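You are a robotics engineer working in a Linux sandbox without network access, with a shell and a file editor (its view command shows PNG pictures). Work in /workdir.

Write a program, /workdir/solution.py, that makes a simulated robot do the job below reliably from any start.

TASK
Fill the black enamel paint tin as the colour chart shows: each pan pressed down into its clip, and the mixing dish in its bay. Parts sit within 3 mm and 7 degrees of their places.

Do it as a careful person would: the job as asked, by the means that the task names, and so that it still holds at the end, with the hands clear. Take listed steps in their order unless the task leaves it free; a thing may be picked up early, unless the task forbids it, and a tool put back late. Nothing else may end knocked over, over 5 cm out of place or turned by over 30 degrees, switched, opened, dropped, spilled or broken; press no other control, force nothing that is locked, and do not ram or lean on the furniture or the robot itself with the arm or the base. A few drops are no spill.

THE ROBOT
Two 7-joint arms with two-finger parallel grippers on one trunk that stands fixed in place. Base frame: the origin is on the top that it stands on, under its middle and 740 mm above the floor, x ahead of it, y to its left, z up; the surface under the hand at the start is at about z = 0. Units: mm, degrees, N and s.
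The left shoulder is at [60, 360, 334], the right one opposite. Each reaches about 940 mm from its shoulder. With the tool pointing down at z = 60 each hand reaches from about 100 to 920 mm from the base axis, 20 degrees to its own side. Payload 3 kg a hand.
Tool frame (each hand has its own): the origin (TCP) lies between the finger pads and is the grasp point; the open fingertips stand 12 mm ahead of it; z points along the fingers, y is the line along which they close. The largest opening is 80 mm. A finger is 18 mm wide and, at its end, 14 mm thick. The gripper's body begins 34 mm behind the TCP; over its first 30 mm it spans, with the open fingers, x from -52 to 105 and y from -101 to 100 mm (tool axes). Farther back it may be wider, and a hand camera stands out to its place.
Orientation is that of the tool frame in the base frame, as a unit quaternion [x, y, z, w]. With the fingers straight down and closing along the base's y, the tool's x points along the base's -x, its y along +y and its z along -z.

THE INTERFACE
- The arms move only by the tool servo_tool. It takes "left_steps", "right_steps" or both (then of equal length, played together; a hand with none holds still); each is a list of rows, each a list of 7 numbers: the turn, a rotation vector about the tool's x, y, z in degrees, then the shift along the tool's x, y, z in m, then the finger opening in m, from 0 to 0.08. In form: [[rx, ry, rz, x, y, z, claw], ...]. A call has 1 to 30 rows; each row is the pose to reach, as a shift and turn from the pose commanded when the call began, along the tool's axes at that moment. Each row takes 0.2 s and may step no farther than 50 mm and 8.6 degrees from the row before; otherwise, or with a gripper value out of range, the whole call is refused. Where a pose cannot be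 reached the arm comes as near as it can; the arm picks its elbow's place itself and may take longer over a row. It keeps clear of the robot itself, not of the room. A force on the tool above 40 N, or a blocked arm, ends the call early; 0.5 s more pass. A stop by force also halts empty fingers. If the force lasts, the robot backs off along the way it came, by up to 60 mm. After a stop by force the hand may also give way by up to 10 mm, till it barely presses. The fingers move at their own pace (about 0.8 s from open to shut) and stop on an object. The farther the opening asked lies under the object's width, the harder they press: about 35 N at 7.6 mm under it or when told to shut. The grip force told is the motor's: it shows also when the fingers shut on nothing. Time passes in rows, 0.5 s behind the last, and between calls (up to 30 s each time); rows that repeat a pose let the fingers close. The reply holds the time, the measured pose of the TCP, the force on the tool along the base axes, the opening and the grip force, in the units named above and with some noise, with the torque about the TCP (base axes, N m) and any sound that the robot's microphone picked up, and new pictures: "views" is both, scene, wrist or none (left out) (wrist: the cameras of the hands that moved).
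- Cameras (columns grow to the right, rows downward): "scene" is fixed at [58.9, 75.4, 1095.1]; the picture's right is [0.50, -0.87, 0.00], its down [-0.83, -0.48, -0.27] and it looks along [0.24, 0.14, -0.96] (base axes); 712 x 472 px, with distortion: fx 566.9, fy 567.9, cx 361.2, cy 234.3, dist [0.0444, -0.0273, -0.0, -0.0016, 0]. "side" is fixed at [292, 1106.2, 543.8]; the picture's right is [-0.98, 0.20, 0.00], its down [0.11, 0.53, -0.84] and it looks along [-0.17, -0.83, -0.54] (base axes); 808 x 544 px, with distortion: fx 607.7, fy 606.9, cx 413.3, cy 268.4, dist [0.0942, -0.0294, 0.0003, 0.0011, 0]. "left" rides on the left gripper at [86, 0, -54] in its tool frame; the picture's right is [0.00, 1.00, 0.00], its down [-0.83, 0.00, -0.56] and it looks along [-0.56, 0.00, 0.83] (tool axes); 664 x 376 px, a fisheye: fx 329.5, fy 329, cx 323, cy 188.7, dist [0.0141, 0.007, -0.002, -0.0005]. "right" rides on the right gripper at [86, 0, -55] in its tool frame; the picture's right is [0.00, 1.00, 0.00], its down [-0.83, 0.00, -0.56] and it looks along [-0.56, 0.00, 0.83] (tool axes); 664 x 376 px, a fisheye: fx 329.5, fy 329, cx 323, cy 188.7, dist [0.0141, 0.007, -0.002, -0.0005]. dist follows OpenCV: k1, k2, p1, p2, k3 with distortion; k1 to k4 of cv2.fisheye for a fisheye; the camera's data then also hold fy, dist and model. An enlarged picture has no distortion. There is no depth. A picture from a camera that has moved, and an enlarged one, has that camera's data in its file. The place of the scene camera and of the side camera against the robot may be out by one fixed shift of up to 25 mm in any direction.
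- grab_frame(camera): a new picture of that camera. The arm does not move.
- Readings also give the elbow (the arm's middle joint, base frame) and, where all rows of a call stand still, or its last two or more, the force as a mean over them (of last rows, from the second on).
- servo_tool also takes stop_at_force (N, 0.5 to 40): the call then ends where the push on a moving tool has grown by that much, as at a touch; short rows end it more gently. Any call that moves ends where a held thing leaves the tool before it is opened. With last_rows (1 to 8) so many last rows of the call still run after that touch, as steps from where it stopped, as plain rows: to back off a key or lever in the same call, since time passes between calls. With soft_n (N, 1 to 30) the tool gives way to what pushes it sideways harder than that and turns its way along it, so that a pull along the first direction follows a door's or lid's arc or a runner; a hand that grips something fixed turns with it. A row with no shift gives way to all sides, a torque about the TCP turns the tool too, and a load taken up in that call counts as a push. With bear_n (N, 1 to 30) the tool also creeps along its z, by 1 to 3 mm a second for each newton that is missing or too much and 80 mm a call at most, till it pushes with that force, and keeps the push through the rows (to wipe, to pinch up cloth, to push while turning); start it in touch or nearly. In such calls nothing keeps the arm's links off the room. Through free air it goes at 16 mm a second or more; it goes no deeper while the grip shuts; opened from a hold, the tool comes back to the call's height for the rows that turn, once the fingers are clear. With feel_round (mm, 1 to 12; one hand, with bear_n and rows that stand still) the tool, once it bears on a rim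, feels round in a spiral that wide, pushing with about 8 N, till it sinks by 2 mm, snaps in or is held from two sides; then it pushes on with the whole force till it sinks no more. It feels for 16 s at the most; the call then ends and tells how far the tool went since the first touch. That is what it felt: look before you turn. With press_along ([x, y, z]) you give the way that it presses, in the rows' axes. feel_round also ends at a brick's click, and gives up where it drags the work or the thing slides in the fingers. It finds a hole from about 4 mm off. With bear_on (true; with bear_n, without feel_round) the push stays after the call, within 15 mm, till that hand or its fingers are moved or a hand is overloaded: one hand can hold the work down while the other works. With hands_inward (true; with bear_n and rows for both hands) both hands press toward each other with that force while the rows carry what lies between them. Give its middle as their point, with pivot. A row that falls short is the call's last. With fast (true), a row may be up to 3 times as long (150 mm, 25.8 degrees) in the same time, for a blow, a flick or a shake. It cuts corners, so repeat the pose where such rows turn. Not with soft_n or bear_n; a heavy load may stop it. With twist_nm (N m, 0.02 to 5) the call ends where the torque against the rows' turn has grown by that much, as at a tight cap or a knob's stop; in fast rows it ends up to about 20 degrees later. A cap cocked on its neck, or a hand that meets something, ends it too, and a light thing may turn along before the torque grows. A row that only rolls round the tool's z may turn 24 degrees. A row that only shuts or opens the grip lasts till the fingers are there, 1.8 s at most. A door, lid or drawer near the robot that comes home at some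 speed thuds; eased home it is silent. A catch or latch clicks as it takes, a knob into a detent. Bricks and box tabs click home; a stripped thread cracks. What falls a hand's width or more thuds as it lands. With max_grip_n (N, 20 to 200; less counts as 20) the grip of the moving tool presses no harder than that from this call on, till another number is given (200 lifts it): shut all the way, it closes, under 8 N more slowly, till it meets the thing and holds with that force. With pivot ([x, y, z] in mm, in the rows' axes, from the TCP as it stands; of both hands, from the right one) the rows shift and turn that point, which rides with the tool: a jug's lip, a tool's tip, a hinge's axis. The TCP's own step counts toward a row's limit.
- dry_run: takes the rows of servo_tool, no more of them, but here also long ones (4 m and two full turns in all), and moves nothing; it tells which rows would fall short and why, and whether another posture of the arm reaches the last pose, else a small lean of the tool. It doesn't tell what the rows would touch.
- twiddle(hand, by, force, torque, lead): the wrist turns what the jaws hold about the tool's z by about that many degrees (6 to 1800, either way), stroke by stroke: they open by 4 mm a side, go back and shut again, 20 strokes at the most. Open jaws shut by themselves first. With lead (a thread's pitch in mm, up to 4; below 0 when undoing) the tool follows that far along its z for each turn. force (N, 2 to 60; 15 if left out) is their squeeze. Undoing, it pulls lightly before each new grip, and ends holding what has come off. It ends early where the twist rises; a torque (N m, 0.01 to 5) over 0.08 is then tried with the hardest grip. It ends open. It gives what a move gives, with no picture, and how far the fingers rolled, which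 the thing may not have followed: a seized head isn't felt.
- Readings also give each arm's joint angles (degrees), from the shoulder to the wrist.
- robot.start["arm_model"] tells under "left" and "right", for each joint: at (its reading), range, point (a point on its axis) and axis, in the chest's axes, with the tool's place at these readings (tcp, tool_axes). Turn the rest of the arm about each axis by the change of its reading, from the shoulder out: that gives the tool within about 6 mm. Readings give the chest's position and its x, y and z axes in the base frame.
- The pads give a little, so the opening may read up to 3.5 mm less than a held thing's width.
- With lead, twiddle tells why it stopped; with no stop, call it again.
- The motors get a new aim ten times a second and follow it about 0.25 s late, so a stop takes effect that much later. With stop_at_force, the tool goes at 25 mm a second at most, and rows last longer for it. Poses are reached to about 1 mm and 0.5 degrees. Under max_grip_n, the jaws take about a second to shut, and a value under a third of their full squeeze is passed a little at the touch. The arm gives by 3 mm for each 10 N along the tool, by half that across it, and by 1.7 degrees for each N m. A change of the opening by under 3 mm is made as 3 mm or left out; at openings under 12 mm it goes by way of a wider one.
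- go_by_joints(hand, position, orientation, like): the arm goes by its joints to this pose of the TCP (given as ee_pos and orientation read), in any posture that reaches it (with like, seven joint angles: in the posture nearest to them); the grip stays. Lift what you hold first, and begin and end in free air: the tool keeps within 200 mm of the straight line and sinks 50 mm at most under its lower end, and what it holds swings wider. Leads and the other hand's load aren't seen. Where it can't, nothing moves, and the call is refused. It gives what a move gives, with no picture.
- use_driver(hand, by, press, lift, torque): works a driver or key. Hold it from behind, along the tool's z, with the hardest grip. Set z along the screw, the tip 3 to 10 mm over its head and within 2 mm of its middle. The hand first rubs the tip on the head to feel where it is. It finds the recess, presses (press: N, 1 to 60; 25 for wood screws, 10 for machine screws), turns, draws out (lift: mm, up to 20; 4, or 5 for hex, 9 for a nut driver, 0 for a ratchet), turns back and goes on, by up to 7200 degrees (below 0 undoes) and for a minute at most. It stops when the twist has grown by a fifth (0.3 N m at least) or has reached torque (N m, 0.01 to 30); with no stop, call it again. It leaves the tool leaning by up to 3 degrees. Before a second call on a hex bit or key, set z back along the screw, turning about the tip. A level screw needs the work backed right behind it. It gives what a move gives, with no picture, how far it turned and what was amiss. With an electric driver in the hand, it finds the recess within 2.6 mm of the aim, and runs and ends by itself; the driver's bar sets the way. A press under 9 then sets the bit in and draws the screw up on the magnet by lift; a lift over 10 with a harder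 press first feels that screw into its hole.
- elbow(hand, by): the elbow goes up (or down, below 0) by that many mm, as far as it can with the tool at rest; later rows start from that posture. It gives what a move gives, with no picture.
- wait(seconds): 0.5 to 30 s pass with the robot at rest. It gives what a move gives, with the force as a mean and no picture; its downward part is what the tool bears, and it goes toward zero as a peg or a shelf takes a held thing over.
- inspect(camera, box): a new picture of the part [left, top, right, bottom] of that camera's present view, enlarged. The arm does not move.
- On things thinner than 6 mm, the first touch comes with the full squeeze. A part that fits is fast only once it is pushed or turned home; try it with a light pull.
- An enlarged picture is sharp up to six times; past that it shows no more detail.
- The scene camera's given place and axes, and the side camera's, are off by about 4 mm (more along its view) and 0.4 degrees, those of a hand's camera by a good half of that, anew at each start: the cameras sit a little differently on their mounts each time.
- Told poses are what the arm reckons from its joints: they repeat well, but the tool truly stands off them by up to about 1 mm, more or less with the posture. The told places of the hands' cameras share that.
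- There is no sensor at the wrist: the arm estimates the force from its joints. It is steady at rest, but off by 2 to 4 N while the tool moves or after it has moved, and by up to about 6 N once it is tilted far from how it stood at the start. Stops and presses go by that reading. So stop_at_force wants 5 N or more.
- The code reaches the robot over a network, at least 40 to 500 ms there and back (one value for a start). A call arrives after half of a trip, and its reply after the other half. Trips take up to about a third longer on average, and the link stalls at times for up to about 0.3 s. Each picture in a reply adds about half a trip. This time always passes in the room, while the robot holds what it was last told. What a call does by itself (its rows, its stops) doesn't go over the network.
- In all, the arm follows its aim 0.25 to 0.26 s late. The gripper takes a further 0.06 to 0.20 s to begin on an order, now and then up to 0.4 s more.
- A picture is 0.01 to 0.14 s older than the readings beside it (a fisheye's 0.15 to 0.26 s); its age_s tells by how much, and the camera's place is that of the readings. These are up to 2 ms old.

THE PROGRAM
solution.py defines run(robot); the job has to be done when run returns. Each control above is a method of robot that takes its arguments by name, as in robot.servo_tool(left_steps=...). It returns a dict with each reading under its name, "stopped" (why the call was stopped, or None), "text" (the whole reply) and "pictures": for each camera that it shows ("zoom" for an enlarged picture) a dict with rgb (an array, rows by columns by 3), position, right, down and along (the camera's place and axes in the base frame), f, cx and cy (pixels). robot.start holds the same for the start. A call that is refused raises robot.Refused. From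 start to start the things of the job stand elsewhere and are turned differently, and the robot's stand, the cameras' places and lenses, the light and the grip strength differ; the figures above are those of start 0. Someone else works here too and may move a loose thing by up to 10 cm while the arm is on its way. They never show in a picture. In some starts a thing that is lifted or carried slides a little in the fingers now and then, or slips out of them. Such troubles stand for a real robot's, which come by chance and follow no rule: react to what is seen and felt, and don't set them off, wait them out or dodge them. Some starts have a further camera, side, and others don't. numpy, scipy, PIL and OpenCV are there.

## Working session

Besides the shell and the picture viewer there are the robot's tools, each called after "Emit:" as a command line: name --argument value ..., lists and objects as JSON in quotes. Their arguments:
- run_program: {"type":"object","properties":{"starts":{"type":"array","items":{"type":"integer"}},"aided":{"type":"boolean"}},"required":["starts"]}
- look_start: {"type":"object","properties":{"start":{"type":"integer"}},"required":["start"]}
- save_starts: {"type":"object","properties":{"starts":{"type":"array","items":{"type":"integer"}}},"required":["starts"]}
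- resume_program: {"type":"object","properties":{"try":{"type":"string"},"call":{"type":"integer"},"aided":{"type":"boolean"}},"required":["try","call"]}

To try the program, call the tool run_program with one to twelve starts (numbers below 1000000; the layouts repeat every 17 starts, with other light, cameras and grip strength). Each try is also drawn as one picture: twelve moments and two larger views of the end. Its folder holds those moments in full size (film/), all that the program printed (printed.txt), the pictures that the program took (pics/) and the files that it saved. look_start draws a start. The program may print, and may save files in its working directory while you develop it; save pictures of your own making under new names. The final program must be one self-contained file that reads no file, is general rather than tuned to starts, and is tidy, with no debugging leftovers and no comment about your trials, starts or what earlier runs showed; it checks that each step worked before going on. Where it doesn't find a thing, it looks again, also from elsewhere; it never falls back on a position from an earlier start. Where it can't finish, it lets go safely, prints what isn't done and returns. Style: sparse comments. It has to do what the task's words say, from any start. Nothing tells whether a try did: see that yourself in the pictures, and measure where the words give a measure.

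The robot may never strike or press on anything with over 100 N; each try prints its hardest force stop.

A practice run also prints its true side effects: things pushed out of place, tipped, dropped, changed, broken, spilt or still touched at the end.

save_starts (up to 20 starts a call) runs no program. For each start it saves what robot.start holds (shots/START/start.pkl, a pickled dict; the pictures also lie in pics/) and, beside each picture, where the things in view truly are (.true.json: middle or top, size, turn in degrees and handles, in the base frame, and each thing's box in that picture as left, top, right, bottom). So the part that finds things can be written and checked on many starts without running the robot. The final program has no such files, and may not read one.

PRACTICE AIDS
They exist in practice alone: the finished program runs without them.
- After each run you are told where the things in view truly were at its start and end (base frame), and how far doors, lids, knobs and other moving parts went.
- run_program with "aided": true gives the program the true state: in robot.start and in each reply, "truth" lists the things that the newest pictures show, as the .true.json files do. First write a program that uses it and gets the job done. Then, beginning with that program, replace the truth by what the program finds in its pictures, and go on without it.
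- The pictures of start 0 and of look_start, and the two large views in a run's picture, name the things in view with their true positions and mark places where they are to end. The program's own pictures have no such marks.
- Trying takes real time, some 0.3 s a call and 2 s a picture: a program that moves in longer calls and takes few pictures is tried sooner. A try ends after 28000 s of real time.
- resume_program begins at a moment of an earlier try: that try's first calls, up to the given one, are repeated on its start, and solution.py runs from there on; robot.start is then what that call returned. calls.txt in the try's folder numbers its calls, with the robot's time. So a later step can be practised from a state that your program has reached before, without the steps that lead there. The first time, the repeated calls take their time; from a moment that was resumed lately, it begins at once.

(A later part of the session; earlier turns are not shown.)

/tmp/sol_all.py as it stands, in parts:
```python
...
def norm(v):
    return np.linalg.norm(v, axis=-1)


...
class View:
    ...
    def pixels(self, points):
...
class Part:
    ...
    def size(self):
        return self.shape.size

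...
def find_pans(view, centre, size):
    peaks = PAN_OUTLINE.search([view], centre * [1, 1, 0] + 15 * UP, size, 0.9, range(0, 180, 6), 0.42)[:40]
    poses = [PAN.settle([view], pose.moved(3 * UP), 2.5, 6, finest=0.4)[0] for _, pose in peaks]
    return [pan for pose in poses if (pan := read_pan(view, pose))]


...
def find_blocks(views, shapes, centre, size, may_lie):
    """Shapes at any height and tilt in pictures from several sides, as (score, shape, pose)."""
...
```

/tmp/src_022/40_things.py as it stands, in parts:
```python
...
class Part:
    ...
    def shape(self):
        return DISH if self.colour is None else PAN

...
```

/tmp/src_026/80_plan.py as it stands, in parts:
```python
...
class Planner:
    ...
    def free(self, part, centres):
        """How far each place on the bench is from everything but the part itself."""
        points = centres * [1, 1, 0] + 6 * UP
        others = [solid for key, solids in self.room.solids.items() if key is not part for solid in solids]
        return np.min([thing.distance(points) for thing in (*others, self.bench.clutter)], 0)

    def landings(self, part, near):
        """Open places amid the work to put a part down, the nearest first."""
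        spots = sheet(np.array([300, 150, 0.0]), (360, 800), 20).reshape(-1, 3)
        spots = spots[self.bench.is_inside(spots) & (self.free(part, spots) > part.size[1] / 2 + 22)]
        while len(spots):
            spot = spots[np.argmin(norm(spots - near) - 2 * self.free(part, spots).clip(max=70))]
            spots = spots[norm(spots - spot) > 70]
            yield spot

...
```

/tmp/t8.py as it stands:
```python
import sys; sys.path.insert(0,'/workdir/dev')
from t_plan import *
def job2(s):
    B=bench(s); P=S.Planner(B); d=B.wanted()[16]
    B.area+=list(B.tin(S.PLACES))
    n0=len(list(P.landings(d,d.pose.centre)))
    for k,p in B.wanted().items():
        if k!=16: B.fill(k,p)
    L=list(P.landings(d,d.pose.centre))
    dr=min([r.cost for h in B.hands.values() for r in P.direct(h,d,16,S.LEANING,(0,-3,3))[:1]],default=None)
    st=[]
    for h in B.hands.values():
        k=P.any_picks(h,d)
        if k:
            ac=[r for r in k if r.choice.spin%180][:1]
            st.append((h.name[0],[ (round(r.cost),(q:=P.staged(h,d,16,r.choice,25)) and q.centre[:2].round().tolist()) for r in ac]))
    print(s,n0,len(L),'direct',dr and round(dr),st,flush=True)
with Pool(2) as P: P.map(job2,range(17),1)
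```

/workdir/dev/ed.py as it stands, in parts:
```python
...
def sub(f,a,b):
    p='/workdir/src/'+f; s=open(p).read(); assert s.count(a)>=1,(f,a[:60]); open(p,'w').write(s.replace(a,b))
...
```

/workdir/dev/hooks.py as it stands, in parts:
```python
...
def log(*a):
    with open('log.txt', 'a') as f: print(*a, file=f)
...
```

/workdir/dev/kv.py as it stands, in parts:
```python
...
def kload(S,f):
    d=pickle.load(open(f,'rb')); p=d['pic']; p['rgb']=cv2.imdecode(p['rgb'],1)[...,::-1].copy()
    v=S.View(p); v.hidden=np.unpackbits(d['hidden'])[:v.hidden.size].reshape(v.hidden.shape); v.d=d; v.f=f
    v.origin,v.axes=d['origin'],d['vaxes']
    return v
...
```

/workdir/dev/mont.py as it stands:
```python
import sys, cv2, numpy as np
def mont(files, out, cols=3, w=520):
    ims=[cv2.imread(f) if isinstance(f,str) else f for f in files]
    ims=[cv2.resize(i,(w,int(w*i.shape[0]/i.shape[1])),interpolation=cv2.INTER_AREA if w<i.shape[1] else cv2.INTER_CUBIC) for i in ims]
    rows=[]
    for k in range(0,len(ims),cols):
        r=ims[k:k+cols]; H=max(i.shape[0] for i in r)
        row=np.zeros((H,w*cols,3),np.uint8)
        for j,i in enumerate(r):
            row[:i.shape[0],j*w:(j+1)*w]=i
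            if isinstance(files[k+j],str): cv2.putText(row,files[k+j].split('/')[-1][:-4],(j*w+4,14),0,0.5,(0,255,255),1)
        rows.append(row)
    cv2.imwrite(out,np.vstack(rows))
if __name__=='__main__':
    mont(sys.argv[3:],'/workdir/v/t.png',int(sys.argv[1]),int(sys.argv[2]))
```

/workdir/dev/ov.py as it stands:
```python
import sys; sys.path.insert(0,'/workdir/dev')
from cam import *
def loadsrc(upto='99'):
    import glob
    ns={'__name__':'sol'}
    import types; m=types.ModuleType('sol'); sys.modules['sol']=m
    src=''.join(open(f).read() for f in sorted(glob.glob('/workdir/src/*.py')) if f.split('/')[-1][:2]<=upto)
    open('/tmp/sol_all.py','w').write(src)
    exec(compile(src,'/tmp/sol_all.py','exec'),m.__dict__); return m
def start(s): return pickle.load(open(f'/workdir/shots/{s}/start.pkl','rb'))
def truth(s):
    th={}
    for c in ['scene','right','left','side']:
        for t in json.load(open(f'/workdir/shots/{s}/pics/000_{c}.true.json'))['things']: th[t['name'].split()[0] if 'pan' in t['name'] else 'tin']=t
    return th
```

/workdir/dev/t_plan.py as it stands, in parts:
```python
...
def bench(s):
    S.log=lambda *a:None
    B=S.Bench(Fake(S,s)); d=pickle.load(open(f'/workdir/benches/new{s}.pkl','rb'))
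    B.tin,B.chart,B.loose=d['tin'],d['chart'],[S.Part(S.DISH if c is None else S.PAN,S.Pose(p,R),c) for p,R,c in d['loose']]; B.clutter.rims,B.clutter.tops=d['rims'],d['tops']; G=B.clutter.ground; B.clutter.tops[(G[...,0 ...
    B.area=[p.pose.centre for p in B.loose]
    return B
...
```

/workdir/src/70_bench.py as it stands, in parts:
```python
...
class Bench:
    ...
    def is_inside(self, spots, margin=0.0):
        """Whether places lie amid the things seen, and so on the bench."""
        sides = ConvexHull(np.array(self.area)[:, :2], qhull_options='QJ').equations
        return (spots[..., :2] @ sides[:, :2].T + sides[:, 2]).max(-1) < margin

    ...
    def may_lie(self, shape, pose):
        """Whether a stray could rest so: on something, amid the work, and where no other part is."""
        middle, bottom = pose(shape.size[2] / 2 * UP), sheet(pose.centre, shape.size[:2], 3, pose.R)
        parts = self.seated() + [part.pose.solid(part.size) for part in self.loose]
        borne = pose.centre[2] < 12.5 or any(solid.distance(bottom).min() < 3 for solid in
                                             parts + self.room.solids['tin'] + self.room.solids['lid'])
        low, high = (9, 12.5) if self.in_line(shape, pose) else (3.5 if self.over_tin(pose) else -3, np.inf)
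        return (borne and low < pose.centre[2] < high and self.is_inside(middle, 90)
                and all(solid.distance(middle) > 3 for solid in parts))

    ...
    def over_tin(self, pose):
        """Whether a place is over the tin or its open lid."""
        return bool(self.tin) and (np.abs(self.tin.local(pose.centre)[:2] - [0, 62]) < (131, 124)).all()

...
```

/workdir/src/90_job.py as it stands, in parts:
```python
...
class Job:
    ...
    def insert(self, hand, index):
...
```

View /workdir/v/t.png

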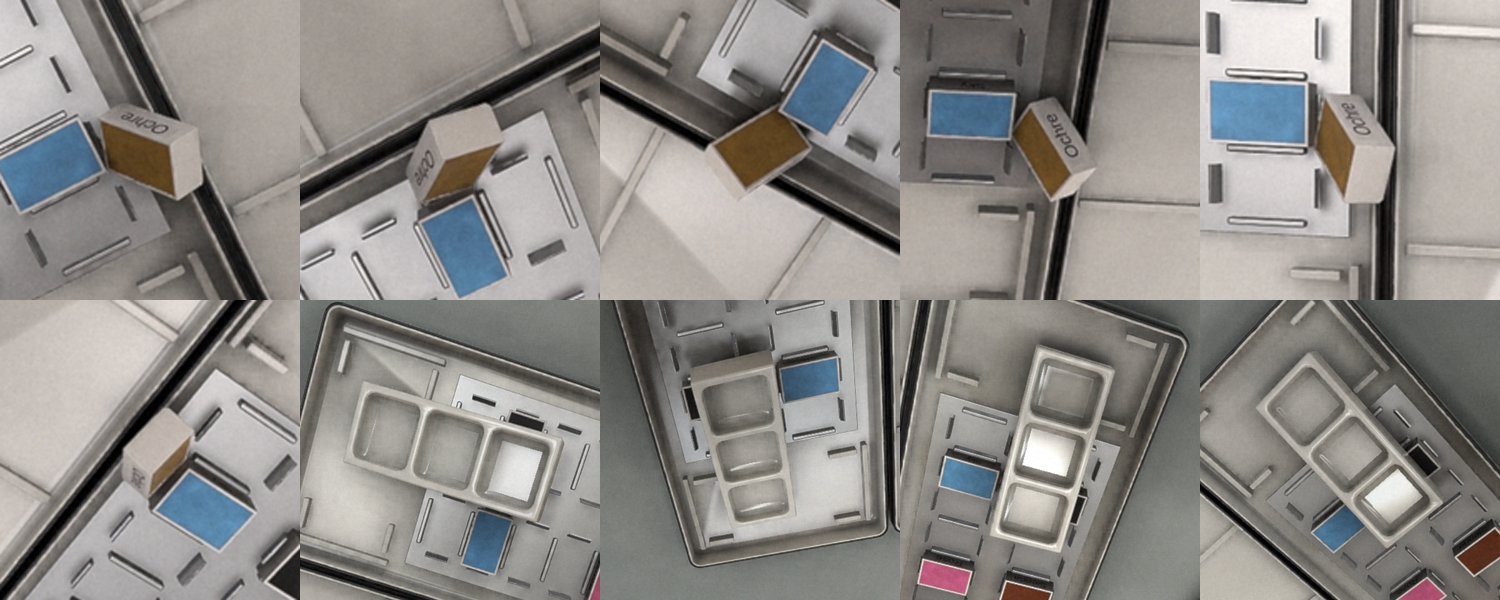

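```bash
cd /workdir && sed -n 200,236p runs/027_start11/log.txt | cut -c1-110 | grep -v '^    '; python3 - <<'EOF'
import sys; sys.path.insert(0,'/workdir/dev')
from kv import *
S=loadsrc('40')
L=open('/workdir/runs/027_start11/log.txt').read().split('\n')
ks=[int(l.split()[1]) for l in L[215:234] if l.startswith('picture') and 'zoom' in l]
ims=[]
for k in ks[:6]:
    v=kload(S,f'/workdir/runs/027_start11/k{k:03d}.pkl'); c=v.pixels(np.array([160,10,12.])).astype(int)
    im=np.pad(v.rgb,((90,90),(90,90),(0,0)))[c[1]:c[1]+180,c[0]:c[0]+180,::-1]
    if im.shape[:2]==(180,180): ims.append(cv2.resize(im,(300,300),interpolation=cv2.INTER_CUBIC))
    print(k,[(p.shape is S.PAN,p.colour,p.stray) for p in S.find_pans(v,np.array([160,10,0.]),80)])
mont(ims,'/workdir/v/t.png',5,300)
EOF
```

```text
block 0.8 12.0 [350. 135.   5.]
examine 3 [258.  10.  10.] (1.45, 19, array([258.,  10.,   9.]))
== stage None right Grasp(spin=0, lean=0, shift=0, depth=3.0, margin=8) 3 [257.7   9.9   9.4] [160.  10.   0.]
there [-0.07 -0.09  0.13]
picture 64 right zoom
picture 65 right whole
picture 66 right zoom
find tin 0.44 [295.1  55.9  -0.4]
   old 186 0.59 new 186 0.59
picture 67 right whole
picture 68 right zoom
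picture 69 right whole
picture 70 right zoom
picture 71 right whole
picture 72 right zoom
examine 3 [161.   6.   0.] None
== direct 13 right Grasp(spin=0, lean=0, shift=0, depth=5.2, margin=4.0) 5 [389.1 249.5   0. ]
66 [(False, None, True)]
68 [(False, None, True)]
70 [(False, None, True)]
72 [(False, None, True)]
```

View /workdir/v/t.png

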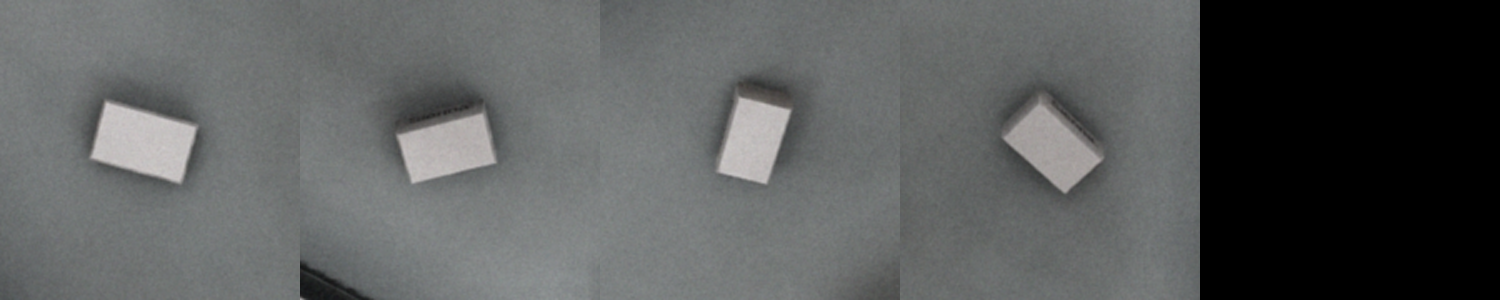

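```bash
cd /workdir && python3 - <<'EOF'
import sys; sys.path.insert(0,'/workdir/dev')
from kv import *
S=loadsrc('40')
vs=[kload(S,f'/workdir/runs/027_start11/k{k:03d}.pkl') for k in (68,70,72)]
for v in vs: print(v.origin.round(), v.d['hand'])
for sc,sh,p in S.find_blocks(vs,[S.FLIPPED,S.TIPPED],np.array([161,6,0.]),280,lambda sh,p:S.norm(p.centre[:2]-[160,10])<30): print(round(sc,2),sh.size,p.centre.round(1),p.R[2].round(2))
EOF
grep lens runs/027_start*/log.txt | cut -c10-; grep -h "^block 1\.[2-9]" runs/02[4-7]_*/log.txt | sed 's/[][]/ /g' | awk '$3<30 && $6<3 {print int($6)}' | sort -n | uniq -c
```

```text
[ 64. -50. 288.] right
[275. -50. 287.] right
[170. 132. 288.] right
1.16 [19. 30. 12.] [160.1   7.5  -4.9] [-0.17 -0.03  0.98]
start0/log.txt:lens right [ 1.53 -0.27 -0.79]
start0/log.txt:lens left [ 2.32 -1.31 -1.26]
start10/log.txt:lens right [1.23 0.93 4.01]
start10/log.txt:lens left [ 2.13 -0.76 -4.37]
start11/log.txt:lens right [ 0.36  0.87 -2.79]
start11/log.txt:lens left [-1.94 -2.07  4.03]
start15/log.txt:lens right [ 0.16  0.63 -1.14]
start15/log.txt:lens left [ 2.06 -0.43  1.99]
start16/log.txt:lens right [-0.39  0.36  0.03]
start16/log.txt:lens left [ 3.37 -1.28 -0.67]
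start2/log.txt:lens right [-1.22 -0.17  7.69]
start2/log.txt:lens left [ 1.37 -0.23 -0.03]
start3/log.txt:lens right [ 0.18 -0.16  3.85]
start3/log.txt:lens left [-0.78 -2.73  2.63]
start5/log.txt:lens right [-0.94  1.52  2.03]
start5/log.txt:lens left [ 1.99 -0.9  -0.49]
start6/log.txt:lens right [-1.34 -0.18  1.93]
start6/log.txt:lens left [2.15 0.93 0.  ]
start7/log.txt:lens right [-2.8  -0.48  2.56]
start7/log.txt:lens left [ 3.49  0.11 -2.02]
start8/log.txt:lens right [ 2.84 -0.93 -1.91]
start8/log.txt:lens left [-1.99  0.36  3.9 ]
start9/log.txt:lens right [ 1.35  0.52 -0.28]
start9/log.txt:lens left [1.42 0.9  1.61]
      1 -3
     16 -2
     34 -1
     18 0
      4 1
      5 2
```

```bash
cd /workdir && python3 - <<'EOF'
import sys
sys.path.insert(0,'/workdir/dev')
from ed import *
sub('70_bench.py', "(3.5 if self.over_tin(pose) else -3, np.inf)", "(3.5 if self.over_tin(pose) else -7, np.inf)")
sub('80_plan.py', '''        spots = spots[self.bench.is_inside(spots) & (self.free(part, spots) > part.size[1] / 2 + 22)]
        while len(spots):
            spot = spots[np.argmin(norm(spots - near) - 2 * self.free(part, spots).clip(max=70))]
''', '''        spots = spots[self.bench.is_inside(spots) & (self.free(part, spots) > part.size[1] / 2 + 10)]
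        while len(spots):
            room = self.free(part, spots)
            spot = spots[np.argmin(norm(spots - near) - 2 * room.clip(max=70) + 999 * (room < part.size[1] / 2 + 22))]
''')
sub('80_plan.py', '"""Open places amid the work to put a part down, the nearest first."""', '"""Open places amid the work to put a part down: the nearest first, the tight ones last."""')
EOF
awk 'length>120 && !/log\(/' src/*.py; python3 /tmp/t8.py | sort -n | cut -c1-30 | tr '\n' '|'; dev/build.sh; python3 -c "
for l in (1,5,7,8,10,15,12,11,14,2,3,0): print(102+l, (102+l)%17, end='; ')"
```

```text
0 7 11 direct 2 [('r', [(2, [3|1 2 10 direct 3 [('r', [(2, [3|2 2 6 direct 2 [('r', [(2, [34|3 6 12 direct 4 [('r', [(5, [3|4 2 9 direct 2 [('r', [(4, [34|5 2 10 direct 3 [('r', [(2, [3|6 1 11 direct 5 [('r', [(19, [|7 2 5 direct None [('r', [(23,|8 2 6 direct 2 [('r', [(2, [34|9 4 11 direct 13 [('r', []), (|10 4 10 direct 2 [('r', [(2, [|11 2 8 direct 3 [('r', [(8, [3|12 5 8 direct 2 [('r', [(2, [3|13 3 10 direct 3 [('r', [(3, [|14 2 7 direct 2 [('r', [(2, [3|15 4 12 direct 3 [('r', [(3, [|16 4 13 direct 2 [('r', [(3, [|built
103 1; 107 5; 109 7; 110 8; 112 10; 117 15; 114 12; 113 11; 116 14; 104 2; 105 3; 102 0; 
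```

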